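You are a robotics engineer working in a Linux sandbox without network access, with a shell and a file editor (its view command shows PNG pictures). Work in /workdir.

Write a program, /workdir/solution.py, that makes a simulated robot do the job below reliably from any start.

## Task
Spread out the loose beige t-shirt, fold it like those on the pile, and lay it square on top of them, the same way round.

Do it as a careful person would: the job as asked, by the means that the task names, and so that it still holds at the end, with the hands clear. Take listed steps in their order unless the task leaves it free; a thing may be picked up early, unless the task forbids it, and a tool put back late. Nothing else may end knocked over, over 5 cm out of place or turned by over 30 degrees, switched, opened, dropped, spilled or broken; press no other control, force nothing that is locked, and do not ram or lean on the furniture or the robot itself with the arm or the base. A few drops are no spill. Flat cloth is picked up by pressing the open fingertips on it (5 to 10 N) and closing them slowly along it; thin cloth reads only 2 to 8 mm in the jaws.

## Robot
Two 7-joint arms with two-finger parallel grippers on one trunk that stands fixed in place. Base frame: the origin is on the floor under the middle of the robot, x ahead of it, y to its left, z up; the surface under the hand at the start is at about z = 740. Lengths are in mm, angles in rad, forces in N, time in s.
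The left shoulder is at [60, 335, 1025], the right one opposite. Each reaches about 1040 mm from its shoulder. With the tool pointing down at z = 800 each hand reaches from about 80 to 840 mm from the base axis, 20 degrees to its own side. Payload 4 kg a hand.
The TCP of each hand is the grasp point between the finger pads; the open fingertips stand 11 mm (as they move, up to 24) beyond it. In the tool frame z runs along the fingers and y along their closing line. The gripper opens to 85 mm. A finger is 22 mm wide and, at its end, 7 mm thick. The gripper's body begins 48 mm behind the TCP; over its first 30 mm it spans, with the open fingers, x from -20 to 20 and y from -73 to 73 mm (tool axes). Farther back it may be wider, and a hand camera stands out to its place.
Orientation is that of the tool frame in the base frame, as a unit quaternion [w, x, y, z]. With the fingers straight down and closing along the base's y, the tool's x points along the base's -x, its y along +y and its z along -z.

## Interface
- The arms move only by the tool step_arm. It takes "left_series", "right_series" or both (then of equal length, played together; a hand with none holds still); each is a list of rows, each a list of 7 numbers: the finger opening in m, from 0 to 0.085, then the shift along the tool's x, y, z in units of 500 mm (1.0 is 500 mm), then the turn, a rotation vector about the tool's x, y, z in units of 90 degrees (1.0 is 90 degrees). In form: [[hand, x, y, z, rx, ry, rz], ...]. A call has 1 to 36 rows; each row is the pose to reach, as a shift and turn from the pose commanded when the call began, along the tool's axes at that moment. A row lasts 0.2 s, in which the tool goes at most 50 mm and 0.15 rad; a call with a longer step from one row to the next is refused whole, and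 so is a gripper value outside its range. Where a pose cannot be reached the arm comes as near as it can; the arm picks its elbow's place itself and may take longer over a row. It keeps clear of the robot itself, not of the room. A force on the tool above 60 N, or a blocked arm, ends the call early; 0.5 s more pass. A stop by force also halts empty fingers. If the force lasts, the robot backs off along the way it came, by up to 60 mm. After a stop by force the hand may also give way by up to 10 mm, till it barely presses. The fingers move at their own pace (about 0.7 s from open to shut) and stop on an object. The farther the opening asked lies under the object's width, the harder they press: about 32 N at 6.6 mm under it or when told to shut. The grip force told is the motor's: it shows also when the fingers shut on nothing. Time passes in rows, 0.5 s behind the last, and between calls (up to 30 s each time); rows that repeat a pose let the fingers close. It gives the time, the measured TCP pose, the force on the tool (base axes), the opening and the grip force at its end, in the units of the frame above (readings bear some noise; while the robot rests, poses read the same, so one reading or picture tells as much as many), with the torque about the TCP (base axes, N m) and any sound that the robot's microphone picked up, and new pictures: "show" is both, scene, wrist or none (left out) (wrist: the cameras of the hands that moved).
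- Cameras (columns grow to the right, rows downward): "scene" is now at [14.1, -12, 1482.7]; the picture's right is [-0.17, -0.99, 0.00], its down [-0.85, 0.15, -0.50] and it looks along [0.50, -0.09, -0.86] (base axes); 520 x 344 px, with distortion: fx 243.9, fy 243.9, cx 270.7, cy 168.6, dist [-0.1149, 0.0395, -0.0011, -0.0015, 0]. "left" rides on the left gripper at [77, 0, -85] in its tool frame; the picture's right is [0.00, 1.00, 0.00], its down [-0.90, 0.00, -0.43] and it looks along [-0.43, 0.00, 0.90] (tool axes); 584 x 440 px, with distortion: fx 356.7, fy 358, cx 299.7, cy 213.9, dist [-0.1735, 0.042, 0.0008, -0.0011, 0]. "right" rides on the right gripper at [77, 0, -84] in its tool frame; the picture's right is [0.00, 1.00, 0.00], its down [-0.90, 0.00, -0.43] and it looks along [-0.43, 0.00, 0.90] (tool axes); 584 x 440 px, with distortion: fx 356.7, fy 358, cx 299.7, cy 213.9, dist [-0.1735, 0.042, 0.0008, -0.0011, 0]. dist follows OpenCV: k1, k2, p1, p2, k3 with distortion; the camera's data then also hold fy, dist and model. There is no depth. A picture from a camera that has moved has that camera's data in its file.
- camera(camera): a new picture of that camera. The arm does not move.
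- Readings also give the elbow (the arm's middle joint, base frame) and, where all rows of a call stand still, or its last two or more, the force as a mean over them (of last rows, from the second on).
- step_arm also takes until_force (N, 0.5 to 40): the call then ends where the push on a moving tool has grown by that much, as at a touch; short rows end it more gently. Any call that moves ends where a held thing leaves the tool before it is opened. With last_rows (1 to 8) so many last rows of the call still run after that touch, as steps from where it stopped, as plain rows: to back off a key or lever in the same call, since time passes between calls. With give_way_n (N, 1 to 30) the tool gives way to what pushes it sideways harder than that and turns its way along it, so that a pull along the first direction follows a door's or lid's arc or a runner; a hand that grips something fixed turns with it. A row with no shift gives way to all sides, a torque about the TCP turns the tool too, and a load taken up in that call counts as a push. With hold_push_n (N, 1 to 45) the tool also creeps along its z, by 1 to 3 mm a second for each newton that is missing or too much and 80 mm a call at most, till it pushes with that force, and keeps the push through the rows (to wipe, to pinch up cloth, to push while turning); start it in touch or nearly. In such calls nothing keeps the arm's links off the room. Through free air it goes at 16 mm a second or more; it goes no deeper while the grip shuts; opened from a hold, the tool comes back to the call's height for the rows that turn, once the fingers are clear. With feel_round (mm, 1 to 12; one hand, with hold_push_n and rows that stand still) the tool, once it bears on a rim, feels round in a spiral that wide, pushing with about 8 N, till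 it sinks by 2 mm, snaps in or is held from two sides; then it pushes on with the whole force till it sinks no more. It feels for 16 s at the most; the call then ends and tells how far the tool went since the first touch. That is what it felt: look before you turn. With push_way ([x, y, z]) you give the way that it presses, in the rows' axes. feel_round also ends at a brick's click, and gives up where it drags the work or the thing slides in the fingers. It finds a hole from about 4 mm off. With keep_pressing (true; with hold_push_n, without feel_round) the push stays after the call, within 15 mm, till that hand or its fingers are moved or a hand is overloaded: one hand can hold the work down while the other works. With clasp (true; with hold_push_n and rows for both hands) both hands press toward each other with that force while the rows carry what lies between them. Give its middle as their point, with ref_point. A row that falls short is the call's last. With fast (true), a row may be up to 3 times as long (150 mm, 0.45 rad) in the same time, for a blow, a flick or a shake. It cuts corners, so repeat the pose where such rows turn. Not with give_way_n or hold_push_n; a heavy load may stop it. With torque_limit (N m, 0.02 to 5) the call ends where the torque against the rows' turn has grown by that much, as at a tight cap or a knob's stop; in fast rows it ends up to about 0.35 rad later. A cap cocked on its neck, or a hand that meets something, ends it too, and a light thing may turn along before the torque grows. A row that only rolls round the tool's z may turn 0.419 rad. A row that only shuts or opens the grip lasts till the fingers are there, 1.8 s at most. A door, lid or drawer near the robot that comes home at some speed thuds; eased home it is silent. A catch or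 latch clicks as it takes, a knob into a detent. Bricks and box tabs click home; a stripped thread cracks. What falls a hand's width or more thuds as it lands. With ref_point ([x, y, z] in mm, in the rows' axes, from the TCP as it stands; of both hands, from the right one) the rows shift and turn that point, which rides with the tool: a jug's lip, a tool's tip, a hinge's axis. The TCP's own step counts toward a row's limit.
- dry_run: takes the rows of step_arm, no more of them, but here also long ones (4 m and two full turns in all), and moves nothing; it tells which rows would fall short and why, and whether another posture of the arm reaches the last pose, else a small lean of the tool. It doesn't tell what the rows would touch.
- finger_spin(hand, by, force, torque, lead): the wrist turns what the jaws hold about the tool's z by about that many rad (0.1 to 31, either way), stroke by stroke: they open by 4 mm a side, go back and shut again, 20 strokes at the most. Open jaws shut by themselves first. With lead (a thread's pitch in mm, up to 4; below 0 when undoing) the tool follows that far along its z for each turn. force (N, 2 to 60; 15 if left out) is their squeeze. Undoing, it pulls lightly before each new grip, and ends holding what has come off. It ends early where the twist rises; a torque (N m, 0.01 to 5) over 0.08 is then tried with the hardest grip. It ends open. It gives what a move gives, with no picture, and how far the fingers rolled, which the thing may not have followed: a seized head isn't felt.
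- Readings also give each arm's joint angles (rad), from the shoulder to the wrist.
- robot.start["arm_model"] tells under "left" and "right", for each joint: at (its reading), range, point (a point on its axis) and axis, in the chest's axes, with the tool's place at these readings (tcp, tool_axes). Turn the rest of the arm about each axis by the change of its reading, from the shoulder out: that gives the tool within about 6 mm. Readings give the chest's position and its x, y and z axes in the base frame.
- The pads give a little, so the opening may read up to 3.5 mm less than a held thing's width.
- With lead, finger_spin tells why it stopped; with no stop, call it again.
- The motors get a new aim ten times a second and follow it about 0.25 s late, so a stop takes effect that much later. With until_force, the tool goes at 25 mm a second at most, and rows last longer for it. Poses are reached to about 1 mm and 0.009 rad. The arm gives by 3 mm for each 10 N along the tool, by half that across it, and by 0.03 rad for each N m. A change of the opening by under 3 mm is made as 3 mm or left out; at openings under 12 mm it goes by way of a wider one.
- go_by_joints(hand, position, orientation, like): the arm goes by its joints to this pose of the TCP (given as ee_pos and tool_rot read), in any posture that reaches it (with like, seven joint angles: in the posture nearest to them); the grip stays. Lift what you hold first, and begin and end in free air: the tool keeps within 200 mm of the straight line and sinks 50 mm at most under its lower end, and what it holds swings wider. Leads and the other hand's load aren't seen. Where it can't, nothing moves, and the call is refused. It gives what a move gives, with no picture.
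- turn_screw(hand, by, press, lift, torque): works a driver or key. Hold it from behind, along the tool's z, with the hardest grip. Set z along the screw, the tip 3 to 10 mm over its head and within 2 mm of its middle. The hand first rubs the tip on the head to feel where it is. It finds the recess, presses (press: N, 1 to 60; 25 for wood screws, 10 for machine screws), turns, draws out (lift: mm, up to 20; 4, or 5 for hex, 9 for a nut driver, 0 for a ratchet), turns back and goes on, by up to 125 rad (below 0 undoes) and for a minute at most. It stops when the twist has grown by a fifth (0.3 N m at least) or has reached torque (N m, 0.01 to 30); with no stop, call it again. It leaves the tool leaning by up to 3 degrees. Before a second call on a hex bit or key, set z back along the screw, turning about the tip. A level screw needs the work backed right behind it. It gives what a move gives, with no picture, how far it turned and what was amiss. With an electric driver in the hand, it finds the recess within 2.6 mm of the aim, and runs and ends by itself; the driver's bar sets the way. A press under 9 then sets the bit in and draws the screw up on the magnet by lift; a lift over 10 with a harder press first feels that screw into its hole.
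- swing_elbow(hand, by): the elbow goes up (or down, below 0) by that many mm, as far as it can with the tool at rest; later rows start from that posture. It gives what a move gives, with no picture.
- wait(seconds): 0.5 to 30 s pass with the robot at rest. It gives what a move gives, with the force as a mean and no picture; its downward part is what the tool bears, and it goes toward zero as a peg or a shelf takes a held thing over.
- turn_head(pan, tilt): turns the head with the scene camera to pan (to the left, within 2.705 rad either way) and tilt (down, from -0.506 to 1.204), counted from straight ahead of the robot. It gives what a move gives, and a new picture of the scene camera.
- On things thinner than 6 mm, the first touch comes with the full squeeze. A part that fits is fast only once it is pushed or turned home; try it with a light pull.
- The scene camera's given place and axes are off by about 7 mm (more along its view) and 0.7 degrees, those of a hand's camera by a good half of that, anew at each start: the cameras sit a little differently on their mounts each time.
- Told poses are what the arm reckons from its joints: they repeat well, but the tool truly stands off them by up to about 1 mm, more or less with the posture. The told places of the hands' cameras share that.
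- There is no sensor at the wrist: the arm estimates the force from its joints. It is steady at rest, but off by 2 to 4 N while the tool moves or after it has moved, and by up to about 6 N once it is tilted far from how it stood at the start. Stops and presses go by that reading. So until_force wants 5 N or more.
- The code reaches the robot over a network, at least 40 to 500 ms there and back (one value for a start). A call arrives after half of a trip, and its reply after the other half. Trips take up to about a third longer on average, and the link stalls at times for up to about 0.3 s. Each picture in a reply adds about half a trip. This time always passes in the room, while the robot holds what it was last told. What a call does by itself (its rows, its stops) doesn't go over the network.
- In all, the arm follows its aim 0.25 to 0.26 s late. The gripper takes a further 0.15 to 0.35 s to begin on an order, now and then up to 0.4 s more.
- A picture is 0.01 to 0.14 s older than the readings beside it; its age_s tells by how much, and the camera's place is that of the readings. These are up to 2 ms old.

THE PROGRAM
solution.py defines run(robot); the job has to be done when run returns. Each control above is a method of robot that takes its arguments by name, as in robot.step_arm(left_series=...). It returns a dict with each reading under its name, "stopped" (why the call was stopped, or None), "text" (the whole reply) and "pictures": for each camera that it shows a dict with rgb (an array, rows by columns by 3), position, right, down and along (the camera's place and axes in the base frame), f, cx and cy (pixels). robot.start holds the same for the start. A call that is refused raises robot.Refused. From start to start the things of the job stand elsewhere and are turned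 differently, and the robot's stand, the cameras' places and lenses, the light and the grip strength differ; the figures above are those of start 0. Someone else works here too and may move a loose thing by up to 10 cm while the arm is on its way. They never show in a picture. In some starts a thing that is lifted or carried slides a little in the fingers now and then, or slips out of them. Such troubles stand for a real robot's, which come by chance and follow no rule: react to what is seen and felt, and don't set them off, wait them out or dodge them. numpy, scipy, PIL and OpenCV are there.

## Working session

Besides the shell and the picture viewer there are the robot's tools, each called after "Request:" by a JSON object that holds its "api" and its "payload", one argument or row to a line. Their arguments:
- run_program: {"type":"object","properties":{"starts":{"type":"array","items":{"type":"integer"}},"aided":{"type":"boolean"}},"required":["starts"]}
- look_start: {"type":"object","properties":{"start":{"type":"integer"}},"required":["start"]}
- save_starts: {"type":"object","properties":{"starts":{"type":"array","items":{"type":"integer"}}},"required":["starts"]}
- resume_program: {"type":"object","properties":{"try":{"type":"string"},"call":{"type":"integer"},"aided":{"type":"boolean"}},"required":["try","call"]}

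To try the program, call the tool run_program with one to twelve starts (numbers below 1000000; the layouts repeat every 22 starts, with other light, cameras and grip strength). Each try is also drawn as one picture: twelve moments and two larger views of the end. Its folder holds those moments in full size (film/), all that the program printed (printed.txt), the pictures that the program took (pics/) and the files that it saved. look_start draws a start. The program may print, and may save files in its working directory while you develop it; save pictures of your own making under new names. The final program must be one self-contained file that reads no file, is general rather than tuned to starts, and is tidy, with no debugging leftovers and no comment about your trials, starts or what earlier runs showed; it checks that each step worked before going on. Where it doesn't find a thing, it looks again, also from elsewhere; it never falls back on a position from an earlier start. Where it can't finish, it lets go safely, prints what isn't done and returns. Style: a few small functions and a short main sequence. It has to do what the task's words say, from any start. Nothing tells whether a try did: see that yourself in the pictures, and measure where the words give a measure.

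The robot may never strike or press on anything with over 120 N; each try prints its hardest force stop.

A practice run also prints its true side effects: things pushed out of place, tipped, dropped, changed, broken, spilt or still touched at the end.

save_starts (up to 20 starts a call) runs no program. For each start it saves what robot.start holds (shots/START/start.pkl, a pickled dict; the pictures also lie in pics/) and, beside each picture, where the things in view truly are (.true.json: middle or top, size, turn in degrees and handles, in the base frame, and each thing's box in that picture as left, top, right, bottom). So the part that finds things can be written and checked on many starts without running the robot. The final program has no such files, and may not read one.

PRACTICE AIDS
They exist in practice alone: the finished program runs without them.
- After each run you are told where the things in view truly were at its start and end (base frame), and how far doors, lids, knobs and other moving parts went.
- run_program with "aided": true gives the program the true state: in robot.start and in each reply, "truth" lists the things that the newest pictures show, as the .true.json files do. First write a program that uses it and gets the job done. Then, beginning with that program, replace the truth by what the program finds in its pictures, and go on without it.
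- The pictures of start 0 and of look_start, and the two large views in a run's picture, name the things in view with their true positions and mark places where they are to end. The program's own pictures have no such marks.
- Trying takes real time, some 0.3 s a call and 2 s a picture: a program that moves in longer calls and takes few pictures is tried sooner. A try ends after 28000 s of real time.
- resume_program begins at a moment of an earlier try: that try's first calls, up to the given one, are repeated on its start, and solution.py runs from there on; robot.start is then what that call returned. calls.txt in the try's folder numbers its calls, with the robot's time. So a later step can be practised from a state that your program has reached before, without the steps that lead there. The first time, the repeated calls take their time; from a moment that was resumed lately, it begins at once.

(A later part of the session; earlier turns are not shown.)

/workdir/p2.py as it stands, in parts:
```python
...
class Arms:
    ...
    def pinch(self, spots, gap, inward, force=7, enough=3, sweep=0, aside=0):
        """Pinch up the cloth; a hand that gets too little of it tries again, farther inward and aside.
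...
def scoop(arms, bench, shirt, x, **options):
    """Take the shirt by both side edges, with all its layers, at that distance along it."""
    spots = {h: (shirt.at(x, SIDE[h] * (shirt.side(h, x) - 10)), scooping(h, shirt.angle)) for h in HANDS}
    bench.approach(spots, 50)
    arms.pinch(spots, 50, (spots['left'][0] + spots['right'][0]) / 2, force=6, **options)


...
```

View /workdir/pics/s.png

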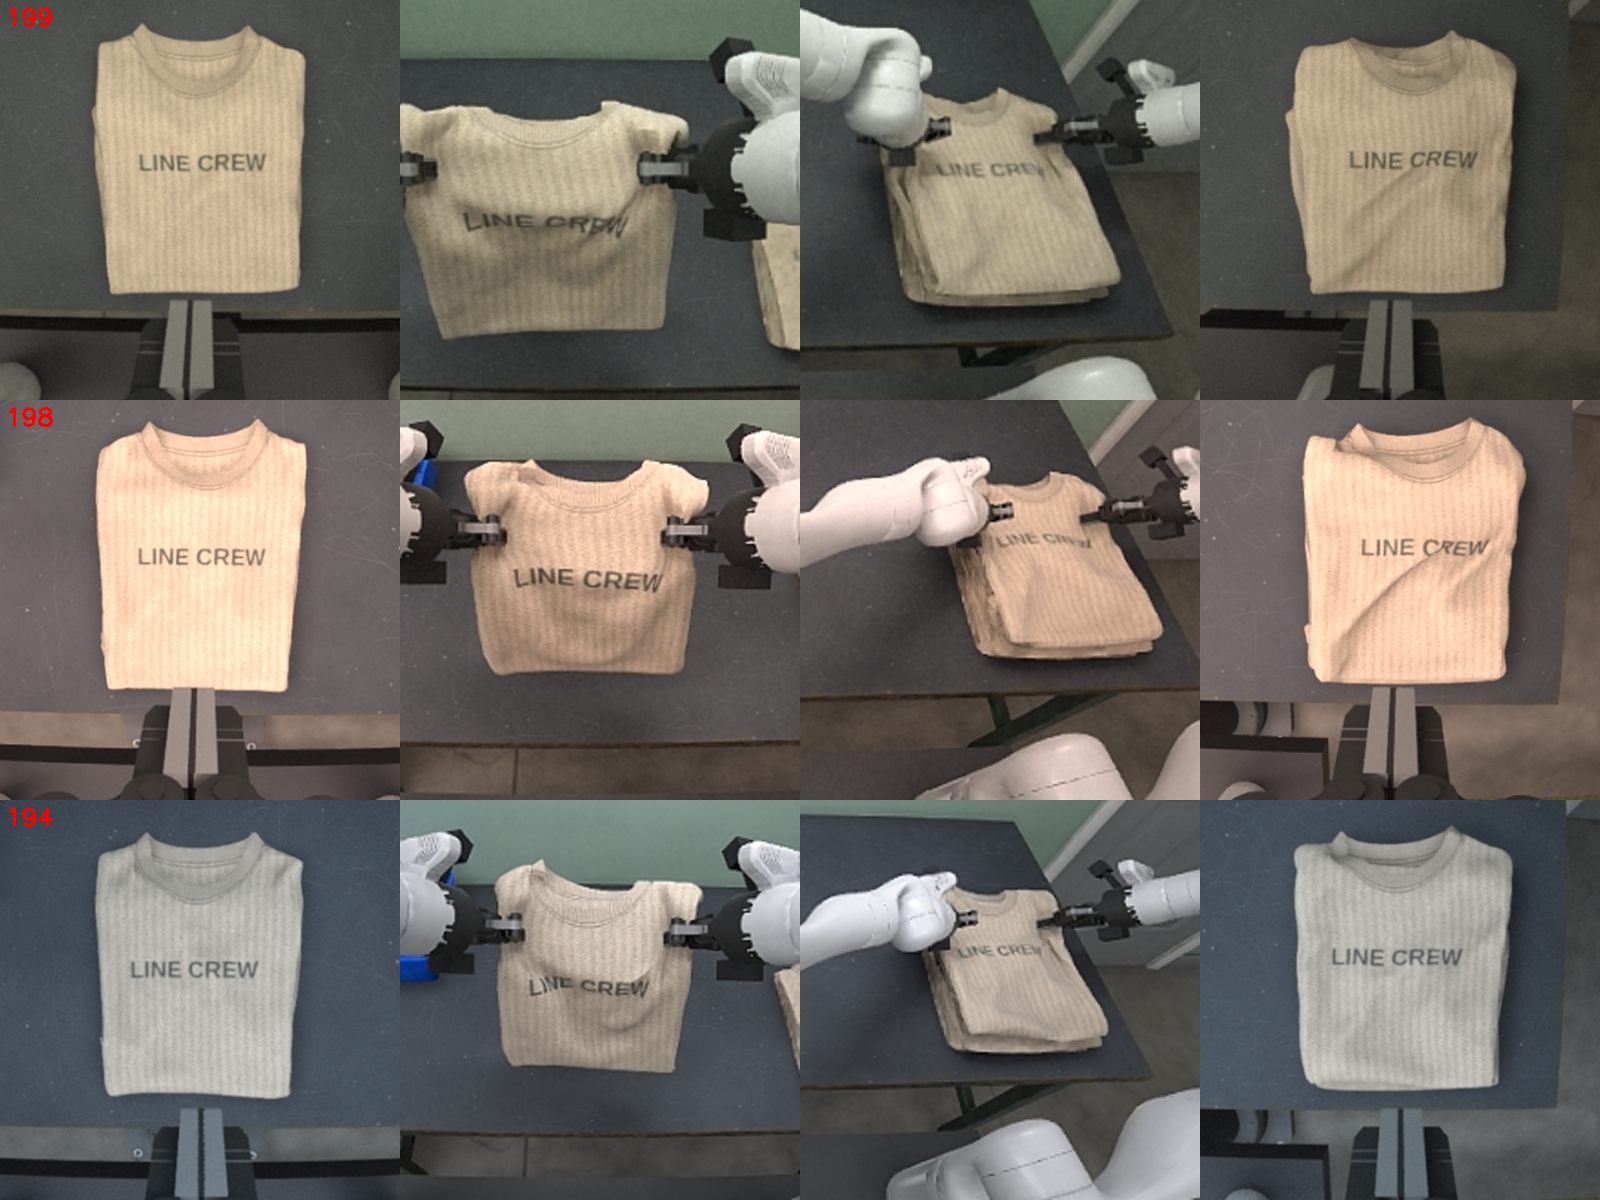

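```bash
cd /workdir && cat > v34.py <<'E'
import pickle,sys,glob,re,numpy as np
for run in sys.argv[1:]:
  A=[]
  for r in sorted(glob.glob(f'runs/{int(run):03d}_*'),key=lambda s:int(s.split('start')[-1])):
    k=int(r.split('start')[-1]); L=pickle.load(open(r+'/log.pkl','rb'))
    F=[l for l in L if l['tag']=='check_pile.from_above']; T=[l for l in L if l['tag']=='lay_on_pile.from_above']; C=[l for l in L if l['tag']=='lay_on_pile.carry']
    if not F: continue
    tr=lambda l:[t for t in l['truth'] if 'own_corners' in t][0]
    X=open(r+'/log.txt').read().split('\n')
    P=lambda l:np.array([eval(p) for p in re.findall(r'[lr]:(\[.*?\])',l)],float)
    g0=P([l for l in X if 'lay_on_pile.scoop.pinch.grip' in l][-1]); g1=P([l for l in X if 'lay_on_pile.carry' in l][-1])
    def m(t):
        C=np.array(t['corners']); n=C[np.argsort(C[:,0])[:2]]; return n[np.argsort(-n[:,1])]
    a,c,b=tr(T[-1]),tr(C[-1]),tr(F[0]); h=tr(C[0]); gh=P([l for l in X if 'lay_on_pile.carry' in l][0])
    v=[(g0[:,0]-m(a)[:,0]).mean(),(g1[:,0]-m(c)[:,0]).mean(),(g1[:,0]-m(b)[:,0]).mean(),a['neck'][0]-g0[:,0].mean(),c['neck'][0]-g1[:,0].mean(),b['neck'][0]-g1[:,0].mean(),
       m(a)[:,1].mean()-g0[:,1].mean(),m(b)[:,1].mean()-g1[:,1].mean(),a['neck'][1]-g0[:,1].mean(),b['neck'][1]-g1[:,1].mean(),h['neck'][0]-gh[:,0].mean(),h['neck'][2]-gh[:,2].mean(),h['centre'][0]-gh[:,0].mean(),h['centre'][2]-gh[:,2].mean(),h['centre'][1]-gh[:,1].mean()]
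    A.append(v); print(k,'hang %4.0f %4.0f %4.0f | neck %4.0f %4.0f %4.0f | near y %4.0f > %4.0f | neck y %4.0f > %4.0f | air: neck %4.0f %4.0f centre %4.0f %4.0f y %4.0f'%tuple(v))
  print('run',run,'median',np.median(A,0).round())
E
python v34.py 36 37
```

```text
135 hang  246  232  232 | neck   97   94   99 | near y   -4 >  -10 | neck y   -3 >    0 | air: neck   98  -18 centre  -12  -89 y   -4
143 hang  248  233  233 | neck  102   92  100 | near y   -4 >   -7 | neck y   -7 >  -14 | air: neck   96  -33 centre   -8  -89 y    1
182 hang  248  234  234 | neck   96   93   97 | near y    2 >  -10 | neck y   -8 >   -6 | air: neck   98   -2 centre  -14  -94 y   -4
183 hang  253  237  238 | neck   85   86   92 | near y   -6 >   -5 | neck y   -0 >    2 | air: neck   88  -16 centre  -16  -97 y   -4
188 hang  261  258  258 | neck   75   82   84 | near y   -2 >   -6 | neck y   -2 >    2 | air: neck   88  -21 centre  -18 -106 y   -1
189 hang  244  224  225 | neck  104  100  108 | near y   -6 >  -10 | neck y    4 >    2 | air: neck   99  -19 centre   -7  -90 y   -3
190 hang  250  235  236 | neck   96   97  102 | near y    2 >   -4 | neck y   -2 >    1 | air: neck  101   -6 centre  -11  -90 y   -2
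191 hang  250  238  240 | neck   97   92   98 | near y  -10 >  -12 | neck y   -7 >   -5 | air: neck   88  -33 centre  -10  -98 y   -4
192 hang  252  230  231 | neck   92   92   93 | near y    4 >  -12 | neck y    4 >    9 | air: neck   96   -2 centre   -8 -103 y   -3
193 hang  241  226  227 | neck  105   95   97 | near y    4 >  -12 | neck y  -12 >   -2 | air: neck  100  -30 centre   -8  -86 y   -0
run 36 median [249. 233. 234.  97.  92.  98.  -3. -10.  -2.   0.  96. -18. -10. -92.
  -3.]
180 hang  246  236  237 | neck   96  100  102 | near y   -6 >   -0 | neck y   -4 >    6 | air: neck  102   -8 centre  -10  -91 y    4
184 hang  252  241  242 | neck   90   86   90 | near y    1 >   -7 | neck y   -6 >   -6 | air: neck   92  -30 centre  -12  -96 y   -4
194 hang  249  231  232 | neck   96   92   96 | near y   -2 >   -2 | neck y   -2 >    6 | air: neck   98   -6 centre  -14  -90 y   -0
195 hang  250  232  232 | neck   88   91   93 | near y  -36 >    2 | neck y   22 >    2 | air: neck  100  -18 centre  -10 -100 y   -5
196 hang  246  236  236 | neck  100  102  102 | near y    3 >    2 | neck y   -2 >    7 | air: neck  100  -34 centre  -12  -91 y    4
197 hang  262  252  252 | neck   75   82   86 | near y    2 >    8 | neck y    8 >   16 | air: neck   84  -13 centre  -14 -105 y    2
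198 hang  242  223  220 | neck  110   98  107 | near y    2 >  -16 | neck y   -6 >  -15 | air: neck  105  -16 centre   -5  -82 y   -2
199 hang  240  230  228 | neck  104   81   84 | near y  -12 >  -13 | neck y    4 >    1 | air: neck   94  -38 centre   -7  -91 y   -3
200 hang  242  233  234 | neck   94   98  100 | near y   -5 >    6 | neck y    5 >    4 | air: neck  102  -18 centre   -7  -91 y    4
201 hang  253  244  246 | neck   90   91   92 | near y    2 >   -4 | neck y    3 >    8 | air: neck   94  -30 centre  -18  -90 y    0
202 hang  254  240  240 | neck   92   86   91 | near y  -14 >  -10 | neck y    6 >   10 | air: neck   94  -19 centre  -14  -95 y   -2
203 hang  253  244  244 | neck   86   82   86 | near y    3 >   -8 | neck y   -7 >    6 | air: neck   90  -29 centre  -18  -91 y    3
run 37 median [249. 236. 237.  93.  91.  92.  -1.  -3.   0.   6.  96. -18. -12. -91.
   0.]
```

```bash
cd /workdir && cat x0.py; echo ------; cat x4.py; echo -----; grep -n "SEE folded" -B1 -A22 runs/037_start198/log.txt | sed 's/J\[[^]]*\]//g' | cut -c1-175; sed -n '108,128p' runs/037_start198/calls.txt | cut -c1-100; for r in runs/037_*; do grep "lay_on_pile.carry" $r/log.txt | head -1 | sed 's/J\[[^]]*\]//g' | cut -d' ' -f5- ; done
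```

```text
# ---- experiment on the last grasp
def restore(robot, arms, runs):
    import glob
    bench=Bench(robot,arms)
    for r in glob.glob(f'/workdir/runs/{runs}_*'):
        for l in _pk.load(open(r+'/log.pkl','rb')):
            if 'errors' in l and l['t']==robot.start['t'] and np.abs(l['pictures']['scene']['rgb'].astype(int)-robot.start['pictures']['scene']['rgb']).mean()<8:
                bench.errors=l['errors']; line=[x for x in open(r+'/log.txt') if x.startswith('SEE')][0]
                w=line.replace('[',' ').replace(']',' ').split(); bench.far_edge=float(w[w.index('far')+1]); bench.top=float(w[w.index('top')+1])
                p=np.array([float(w[w.index('pile')+i]) for i in (1,2)])
                bench.measure_pile(bench.from_above(p,bench.top),p)
                return bench,int(r.split('start')[-1])
def tr(arms):
    for t in arms.state.get('truth') or []:
        if 'own_corners' in t: return np.int_(t['own_corners']).tolist(),np.int_(t['neck']).tolist()
------
def _shift(a,shifts,**o):
    if _sys._getframe(1).f_code.co_name=='fold_in_half':
        P={h:[(a.pose(h)[0]+s,a.pose(h)[1]) for s in path] for h,path in shifts.items()}
        a.follow({h:p[:2] for h,p in P.items()},show='both',**o); _PICS[-1]['tag']='carry top'; a.follow({h:p[2:] for h,p in P.items()},show='both',**o); _PICS[-1]['tag']='carry end'
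    else: _oshift(a,shifts,**o)
Arms.shift=_shift
def _main(robot):
    arms=Arms(robot); bench,k=restore(robot,arms,'030'); _log('START',k,_tm.ctime())
    fold_in_half(arms,bench,bench.shirt()); s=bench.shirt(); p=s.middle()
    s=Shirt(outline_near(bench.from_above(p, TABLE + 20), p, TABLE + 12), 'folded'); _PICS[-1]['tag']='end'; _log('SIZE',s.size(),s.angle,s.misfit)
-----
122-[109] shirt.looks t=279.5 real=2 l:[560, 480, 1120] F[0, 0, 0] g30.4  r:[560, -480, 1120] F[0, 1, 0] g29.6  
123:SEE folded 4.0 [647.2 -14.6] -1.1 {'left': 139, 'right': 139, 'end': 357} far 952.0 top 764.0 pile [ 470.8 -589.2] [362.6 281.2] 0.4
124-   truth [[573, 42, 747], [563, -63, 757], [564, 25, 766], [536, -70, 759]] [645.0, -17.0, 742.0] 0.29 782.0
125-[110] lay_on_pile.from_above t=281.8 real=3 l:[560, 480, 1120] F[0, 0, 0] g30.4  r:[409, -588, 1265] F[0, -1, 1] g0.0  
126-[111] lay_on_pile.from_above t=285.9 real=5 l:[560, 480, 1120] F[0, 0, 0] g30.4  r:[420, -12, 1262] F[0, 1, 1] g0.0  
127-[112] lay_on_pile.scoop.approach.hover t=289.6 real=5 l:[538, 127, 815] F[-1, 0, 0] g50.4  r:[533, -143, 815] F[0, 0, 1] g50.0  
128-[113] lay_on_pile.scoop.pinch.press.hover t=292.1 real=11 l:[538, 124, 779] F[-1, 1, 1] g50.4  r:[533, -145, 779] F[0, 0, 2] g50.0  
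129-[114] lay_on_pile.scoop.pinch.press.grip t=294.1 real=18 l:[538, 121, 771] F[-2, 4, 7] g50.8  r:[533, -141, 772] F[0, -2, 5] g50.0  
130-[115] lay_on_pile.scoop.pinch.shift t=295.3 real=14 l:[537, 99, 772] F[-1, 0, 0] g50.4  r:[533, -120, 773] F[0, -1, 1] g50.0  
131-[116] lay_on_pile.scoop.pinch.grip t=297.5 real=30 l:[537, 98, 769] F[-3, 2, 6] g28.0  r:[533, -118, 770] F[-1, -3, 6] g28.0  
132-[117] lay_on_pile.scoop.pinch.grip t=299.3 real=33 l:[537, 92, 770] F[-3, -3, 10] g8.4  r:[533, -114, 769] F[-1, 0, 9] g8.8  
133-[118] lay_on_pile.carry t=303.7 real=81 l:[367, 102, 1103] F[-1, -6, 0] g8.0  r:[361, -115, 1106] F[0, 5, 0] g8.0  
134-[119] lay_on_pile.carry t=315.3 real=204 l:[508, -480, 860] F[-2, -7, 0] g8.0  r:[512, -700, 862] F[-2, 5, 2] g8.0  
135-[120] lay_on_pile.carry t=316.3 real=23 l:[526, -479, 813] F[-2, -6, 2] g8.0  r:[526, -701, 815] F[-1, 6, 5] g8.4  
136-[121] lay_on_pile.comb_out.grip t=318.8 real=46 l:[524, -480, 814] F[-2, 0, 0] g30.0  r:[526, -700, 815] F[-1, -1, 1] g30.0  
137-[122] lay_on_pile.comb_out.shift t=321.8 real=26 l:[527, -416, 871] F[0, -2, 0] g30.0  r:[525, -765, 873] F[-1, 0, 1] g30.0  
138-[123] check_pile.park t=324.4 real=2 l:[527, -416, 870] F[-1, -1, 0] g30.0  r:[560, -480, 1120] F[0, 0, 0] g30.0  
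139-[124] check_pile.park.unfurl t=328.5 real=3 l:[527, -416, 871] F[0, -1, 1] g30.0  r:[560, -481, 1120] F[0, 0, 1] g30.0  
140-[125] check_pile.park t=333.7 real=4 l:[562, 480, 1122] F[-1, -1, -1] g30.0  r:[560, -481, 1120] F[-1, 0, 0] g30.0  
141-[126] check_pile.park.unfurl t=336.2 real=3 l:[560, 480, 1120] F[0, 0, 0] g30.0  r:[560, -481, 1120] F[0, 0, 0] g30.0  
142-[127] check_pile.from_above t=338.7 real=3 l:[560, 480, 1120] F[0, 0, 1] g30.0  r:[409, -588, 1284] F[0, 0, 0] g0.0  
143-[128] let_go.release.grip t=341.0 real=2 l:[560, 480, 1120] F[0, 0, 1] g30.0  r:[408, -589, 1284] F[0, -1, 0] g40.0  
144-[129] let_go.release.shift t=342.6 real=1 l:[560, 480, 1120] F[0, 0, 0] g30.0  r:[408, -589, 1344] F[1, 0, 0] g40.0  
145-[130] let_go.park t=344.8 real=1 l:[560, 480, 1120] F[-2, 0, 1] g30.0  r:[559, -479, 1120] F[-1, -1, 1] g40.0  
108 278.4 s go_by_joints
109 279.5 s turn_head
110 281.8 s step_arm
111 285.9 s step_arm
112 289.6 s step_arm
113 292.1 s step_arm
114 294.1 s step_arm
115 295.3 s step_arm
116 297.5 s step_arm
117 299.3 s step_arm
118 303.7 s step_arm
119 315.3 s step_arm
120 316.3 s step_arm
121 318.8 s step_arm
122 321.8 s step_arm
123 324.4 s step_arm
124 328.5 s go_by_joints
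125 333.7 s step_arm
126 336.2 s go_by_joints
127 338.7 s step_arm
128 341.0 s step_arm
l:[310, 100, 1116] F[0, -1, 3] g9.1  r:[314, -123, 1118] F[-1, 2, 1] g7.2  
l:[322, 112, 1118] F[0, -2, -4] g6.3  r:[323, -116, 1120] F[-1, 1, -1] g7.6  
l:[382, 98, 1117] F[0, -5, -2] g7.6  r:[377, -123, 1116] F[0, 5, -3] g8.0  
l:[282, 59, 1118] F[3, 1, -2] g7.9  r:[315, -163, 1122] F[-2, 0, 2] g9.1  
l:[313, 87, 1109] F[-1, -3, 1] g7.6  r:[315, -145, 1111] F[0, 2, -3] g7.9  
l:[330, 100, 1121] F[4, -4, -1] g10.8  r:[333, -126, 1123] F[0, 2, 0] g7.3  
l:[367, 102, 1103] F[-1, -6, 0] g8.0  r:[361, -115, 1106] F[0, 5, 0] g8.0  
l:[308, 146, 1108] F[-2, 1, 2] g9.2  r:[310, -86, 1108] F[1, 4, -3] g7.8  
l:[313, 91, 1122] F[2, -4, 0] g7.7  r:[321, -135, 1124] F[2, 0, -2] g7.2  
l:[377, 100, 1116] F[-1, 0, 0] g8.0  r:[374, -123, 1120] F[1, 2, 0] g8.0  
l:[319, 111, 1118] F[2, -7, -3] g8.8  r:[325, -112, 1120] F[1, 3, -1] g8.8  
l:[330, 110, 1120] F[0, -4, -2] g7.7  r:[325, -120, 1124] F[-1, 0, 4] g8.3  
```

```bash
cd /workdir && wc -l p1.py p2.py dbg.py && cat p1.py
```

```text
  275 p1.py
  485 p2.py
   38 dbg.py
  798 total
"""Spread out the loose t-shirt, fold it like those on the pile and lay it on top of them.

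Lengths are in mm and angles in degrees. A shirt's own frame has its origin at the back of the
neck, x toward the collar and y to the left.
"""
from contextlib import suppress

import cv2
import numpy as np
from scipy import ndimage
from scipy.optimize import least_squares
from scipy.spatial import cKDTree
from scipy.spatial.transform import Rotation

TABLE = 740.0
CLOTH = TABLE + 6                 # height of the outline of a shirt that lies on the table
HANDS = ('left', 'right')
SIDE = {'left': 1, 'right': -1}
AXES = ('right', 'down', 'along')

CELL = 2.0                        # pictures are redrawn from above on this grid
GRID = np.stack(np.meshgrid(np.arange(100, 1050, CELL), np.arange(-900, 700, CELL), indexing='ij'), -1)

PEAK, HEM, HALF_WIDTH = 21, -675, 245
HALF = [(0, 0), (2, 45), (PEAK, 76), (3, 96), (-6, 143), (-32, 205), (-147, 362), (-272, 278),
        (-250, 240), (HEM, HALF_WIDTH)]
PATTERN = np.array(HALF + [(x, -y) for x, y in HALF[:0:-1]], float)

# A crease is (heading of its normal, distance from the neck). What lies beyond a stray crease is
# turned over on top; what lies beyond any other is out of sight.
STRAY = {'hem': (194, 335), 'sleeve': (-70, 172)}
LEFT, RIGHT, WHOLE, HALVED = {'left': (90, 135)}, {'right': (-90, 135)}, {'end': (180, 640)}, {'end': (180, 345)}
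SHAPES = {
    'heaped': STRAY,
    'hem up': {'hem': STRAY['hem']},
    'sleeve in': {'sleeve': STRAY['sleeve'], **WHOLE},
    'flat': WHOLE,
    'left folded': {**LEFT, **WHOLE},
    'right folded': {**RIGHT, **WHOLE},
    'strip': {**LEFT, **RIGHT, **WHOLE},
    'folded': {**LEFT, **RIGHT, **HALVED},
}


class Trouble(Exception):
    """A step did not go as planned."""


def heading(angle):
    return np.array([np.cos(np.radians(angle)), np.sin(np.radians(angle))])


def turn(angle):
    return np.array([heading(angle), heading(angle + 90)]).T


# ---------------------------------------------------------------- pictures

def remounted(picture, error):
    """The picture with its camera shifted and turned, in its own axes, by a mounting error."""
    axes = np.array([picture[k] for k in AXES]).T
    turned = axes @ Rotation.from_rotvec(error[3:]).as_matrix()
    return dict(picture, position=picture['position'] + axes @ error[:3], **dict(zip(AXES, turned.T)))


def rays_to(picture, points, z):
    points = np.concatenate([points, np.full(points.shape[:-1] + (1,), z)], -1)
    return (points - picture['position']) @ np.array([picture[k] for k in AXES]).T


def where_rays_land(picture, rays, z):
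    rays, eye = rays @ np.array([picture[k] for k in AXES]), picture['position']
    return (eye + rays * (z - eye[2]) / rays[:, 2:])[:, :2]


def top_view(picture, z):
    """The plane at height z as seen from above, and which of its cells the camera sees."""
    rays = rays_to(picture, GRID, z)
    x, y = (np.clip(rays[..., i] / np.maximum(rays[..., 2], 1), -2, 2) for i in (0, 1))
    k1, k2, p1, p2, k3 = picture['dist']
    r2 = x * x + y * y
    bend = 1 + r2 * (k1 + r2 * (k2 + r2 * k3))
    u = picture['cx'] + picture['f'] * (x * bend + 2 * p1 * x * y + p2 * (r2 + 2 * x * x))
    v = picture['cy'] + picture['fy'] * (y * bend + 2 * p2 * x * y + p1 * (r2 + 2 * y * y))
    rows, columns = picture['rgb'].shape[:2]
    seen = (r2 < 3) & (u > 2) & (u < columns - 3) & (v > 2) & (v < rows - 3)
    if picture['camera'] in HANDS:
        seen &= y < np.clip(np.abs(x) - 0.08, 0.08, 0.3)          # the shut fingers hide the rest
    u, v = (np.where(seen, w, -9).astype(np.float32) for w in (u, v))
    rgb = cv2.GaussianBlur(picture['rgb'].astype(np.float32), (0, 0), 0.6)
    return cv2.remap(rgb, u, v, cv2.INTER_LINEAR), seen


def cloth_in(rgb, seen):
    """The beige cells, judged against the warmest colour in view, and those too bright to show their tint."""
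    warmth = rgb[..., 0] - rgb[..., 2]
    if not seen.any() or np.percentile(warmth[seen], 98) < 8:
        return np.zeros_like(seen)
    share = rgb / np.median(rgb[seen & (warmth >= 0.75 * np.percentile(warmth[seen], 98))], 0)
    light = share.mean(-1)
    tint = cv2.GaussianBlur(share[..., 0] - share[..., 2], (0, 0), 1) / np.maximum(light, 0.05)
    beige = (light > 0.6) & (tint > -0.11) | (rgb[..., 0] > 248)
    return ndimage.binary_fill_holes(ndimage.binary_opening(seen & beige, iterations=2))


def patches_in(cloth):
    """The separate pieces of cloth, largest first."""
    labels, count = ndimage.label(ndimage.binary_opening(cloth, iterations=7))
    cores = [labels == k for k in range(1, count + 1)]
    cores = sorted((c for c in cores if c.sum() * CELL ** 2 > 60 ** 2), key=np.sum, reverse=True)
    return [ndimage.binary_dilation(c, iterations=12, mask=cloth) for c in cores]


def outline_of(patch, seen):
    """Points on the patch's edge, without those where the view cuts it off."""
    contours = cv2.findContours(patch.astype(np.uint8), cv2.RETR_EXTERNAL, cv2.CHAIN_APPROX_NONE)[0]
    columns, rows = np.vstack(contours)[:, 0].T
    return GRID[rows, columns][ndimage.binary_erosion(seen, iterations=3)[rows, columns]]


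def outline_near(picture, place, z):
    rgb, seen = top_view(picture, z)
    close = np.linalg.norm(GRID - place, axis=-1) < 200
    patch = max(patches_in(cloth_in(rgb, seen)), key=lambda p: (p & close).sum(), default=None)
    if patch is None or not (patch & close).any():
        raise Trouble(f"the {picture['camera']} camera shows no cloth where it should")
    return outline_of(patch, seen)


def mounting_errors(scene, hand_pictures, place):
    """The errors of the three cameras that make all their views of one outline agree."""
    names = ('scene',) + HANDS
    spread = np.outer([1, 0.55, 0.55], [3.5, 3.5, 5, 0.007, 0.007, 0.007])
    line = outline_near(scene, place, CLOTH)
    stretches = [line[i] for i in cKDTree(line).query_ball_point(line, 8) if len(i) > 3]
    normals = np.array([np.linalg.eigh(np.cov(s.T))[1][:, 0] for s in stretches])
    views = [(scene, rays_to(scene, np.array([s.mean(0) for s in stretches]), CLOTH))]
    views += [(p, rays_to(p, outline_near(p, place, CLOTH)[::5], CLOTH)) for p in hand_pictures]

    def landed(x):
        errors = dict(zip(names, x.reshape(3, 6) * spread))
        points = [where_rays_land(remounted(p, errors[p['camera']]), rays, CLOTH) for p, rays in views]
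        return points[0], np.vstack(points[1:])

    def disagreement(x, match, weight):
        theirs, ours = landed(x)
        return np.r_[((ours - theirs[match]) * normals[match]).sum(1) * weight, x]

    x = np.zeros(18)
    for slack in (40, 20, 10, 6, 4, 4):
        theirs, ours = landed(x)
        apart, match = cKDTree(theirs).query(ours)
        x = least_squares(disagreement, x, args=(match, 0.25 / np.hypot(1, (apart / slack) ** 2))).x
    return dict(zip(names, x.reshape(3, 6) * spread))


def far_edge_of_table(scene, place):
    """The x of the sharpest change of colour beyond a place on the table."""
    rgb, seen = top_view(scene, TABLE)
    bare = seen & ~ndimage.binary_dilation(cloth_in(rgb, seen), iterations=5)
    bare &= np.abs(GRID[..., 1] - place[1]) < 250
    change = np.linalg.norm(ndimage.gaussian_filter1d(rgb, 2, axis=0, order=1), axis=-1)
    rows = [i for i in range(len(GRID)) if GRID[i, 0, 0] > place[0] and bare[i].sum() > 60]
    return GRID[max(rows, key=lambda i: np.median(change[i, bare[i]])), 0, 0]


def height_of_top(first, second, place):
    """The height at which two views of the cloth around a place show the same markings."""
    around = (np.abs(GRID - place) < [130, 90]).all(-1)

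    def likeness(z):
        (a, seen_a), (b, seen_b) = top_view(first, z), top_view(second, z)
        return np.corrcoef(*(v.mean(-1)[around & seen_a & seen_b] for v in (a, b)))[0, 1]

    rough = max(np.arange(TABLE + 8, TABLE + 130, 12), key=likeness)
    return max(rough + np.arange(-8, 9, 4), key=likeness)


# ---------------------------------------------------------------- the shirt's shape

def mirror(points, crease):
    normal = heading(crease[0])
    return points - 2 * np.multiply.outer(np.dot(points, normal) - crease[1], normal)


def cut(polygon, normal, distance):
    """The part of a polygon that lies short of a line."""
    beyond, kept = polygon @ normal - distance, []
    for i, point in enumerate(polygon):
        if (beyond[i - 1] < 0) != (beyond[i] < 0):
            kept.append(point + (polygon[i - 1] - point) * beyond[i] / (beyond[i] - beyond[i - 1]))
        if beyond[i] < 0:
            kept.append(point)
    return np.array(kept).reshape(-1, 2)


def beyond_polygon(points, polygon):
    """Distance from the polygon's edge, below zero inside it."""
    edges = np.roll(polygon, -1, 0) - polygon
    offsets = points[:, None] - polygon
    along = np.clip((offsets * edges).sum(-1) / ((edges ** 2).sum(-1) + 1e-9), 0, 1)
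    distance = np.linalg.norm(offsets - along[..., None] * edges, axis=-1).min(1)
    straddles = (offsets[..., 1] < 0) != (offsets[..., 1] < edges[:, 1])
    leftward = (edges[:, 0] * offsets[..., 1] - edges[:, 1] * offsets[..., 0]) * edges[:, 1] > 0
    return np.where((straddles & leftward).sum(1) % 2, -distance, distance)


class Shirt:
    """The sewing pattern, creased into one of the shapes and fitted to an outline."""

    def __init__(self, outline, shape):
        self.outline, self.shape = outline, shape
        self.slack = np.array([(4 if name in STRAY else 0.1, 15) for name in SHAPES[shape]])
        guesses = [self.guess(angle) for angle in range(-45, 46, 9)]
        best = min(guesses, key=lambda x: np.abs(self.gaps(x)).mean())
        limit = np.r_[[np.inf] * 3, [3] * self.slack.size]
        best = least_squares(self.cost, best, bounds=(-limit, limit), loss='soft_l1', x_scale='jac', max_nfev=30).x
        self.misfit = np.sqrt(np.mean(self.gaps(best) ** 2))

    def guess(self, angle):
        """Parameters that put the pattern, at this heading, within the outline's bounds."""
        x = np.r_[0, 0, angle, np.zeros(self.slack.size)]
        self.gaps(x)
        seen, model = self.outline @ turn(angle), np.vstack(self.pieces)
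        x[:2] = turn(angle) @ (seen.min(0) + seen.max(0) - model.min(0) - model.max(0)) / 2
        return x

    def gaps(self, x):
        """Take on these parameters; tell how far the outline lies outside the model."""
        self.neck, self.angle = x[:2], x[2]
        changes = x[3:].reshape(-1, 2) * self.slack
        self.creases = {name: crease + change for (name, crease), change in zip(SHAPES[self.shape].items(), changes)}
        self.pieces = [PATTERN]
        for name, (angle, distance) in self.creases.items():
            flaps = [cut(p, -heading(angle), -distance) for p in self.pieces if name in STRAY]
            kept = [cut(p, heading(angle), distance) for p in self.pieces]
            self.pieces = [p for p in kept + [mirror(p, (angle, distance)) for p in flaps] if len(p) > 2]
        points = self.own(self.outline[::4])
        return np.min([np.full(len(points), 999)] + [beyond_polygon(points, p) for p in self.pieces], 0)

    def cost(self, x):
        return np.r_[self.gaps(x) / 5, x[3:]]

    def at(self, x, y):
        return self.neck + turn(self.angle) @ [x, y]

    def own(self, points):
        return (points - self.neck) @ turn(self.angle)

    def turned_over(self, name, x, y):
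        """Where a point of the pattern beyond the named crease has come to lie."""
        return self.at(*mirror(np.array([x, y], float), self.creases[name]))

    def edge(self, point, outward):
        """How far out from a point the outline really runs; zero where none runs near it."""
        out, aside = ((self.outline - point) @ turn(outward)).T
        close = (np.abs(aside) < 15) & (np.abs(out) < 35)
        return np.percentile(out[close], 70) if close.sum() > 4 else 0.0

    def side(self, hand, x):
        """How far from the middle line a folded side really lies, at that distance along the shirt."""
        crease = self.creases[hand][1]
        return crease + self.edge(self.at(x, SIDE[hand] * crease), self.angle + 90 * SIDE[hand])

    def bounds(self):
        """The near, far, right and left end of a shirt with both sides folded, in its own frame."""
        return -self.creases['end'][1], PEAK, -self.creases['right'][1], self.creases['left'][1]

    def size(self):
        near, far, right, left = self.bounds()
        return np.array([far - near, left - right])

    def middle(self):
        near, far, right, left = self.bounds()
        return self.at((near + far) / 2, (right + left) / 2)
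```

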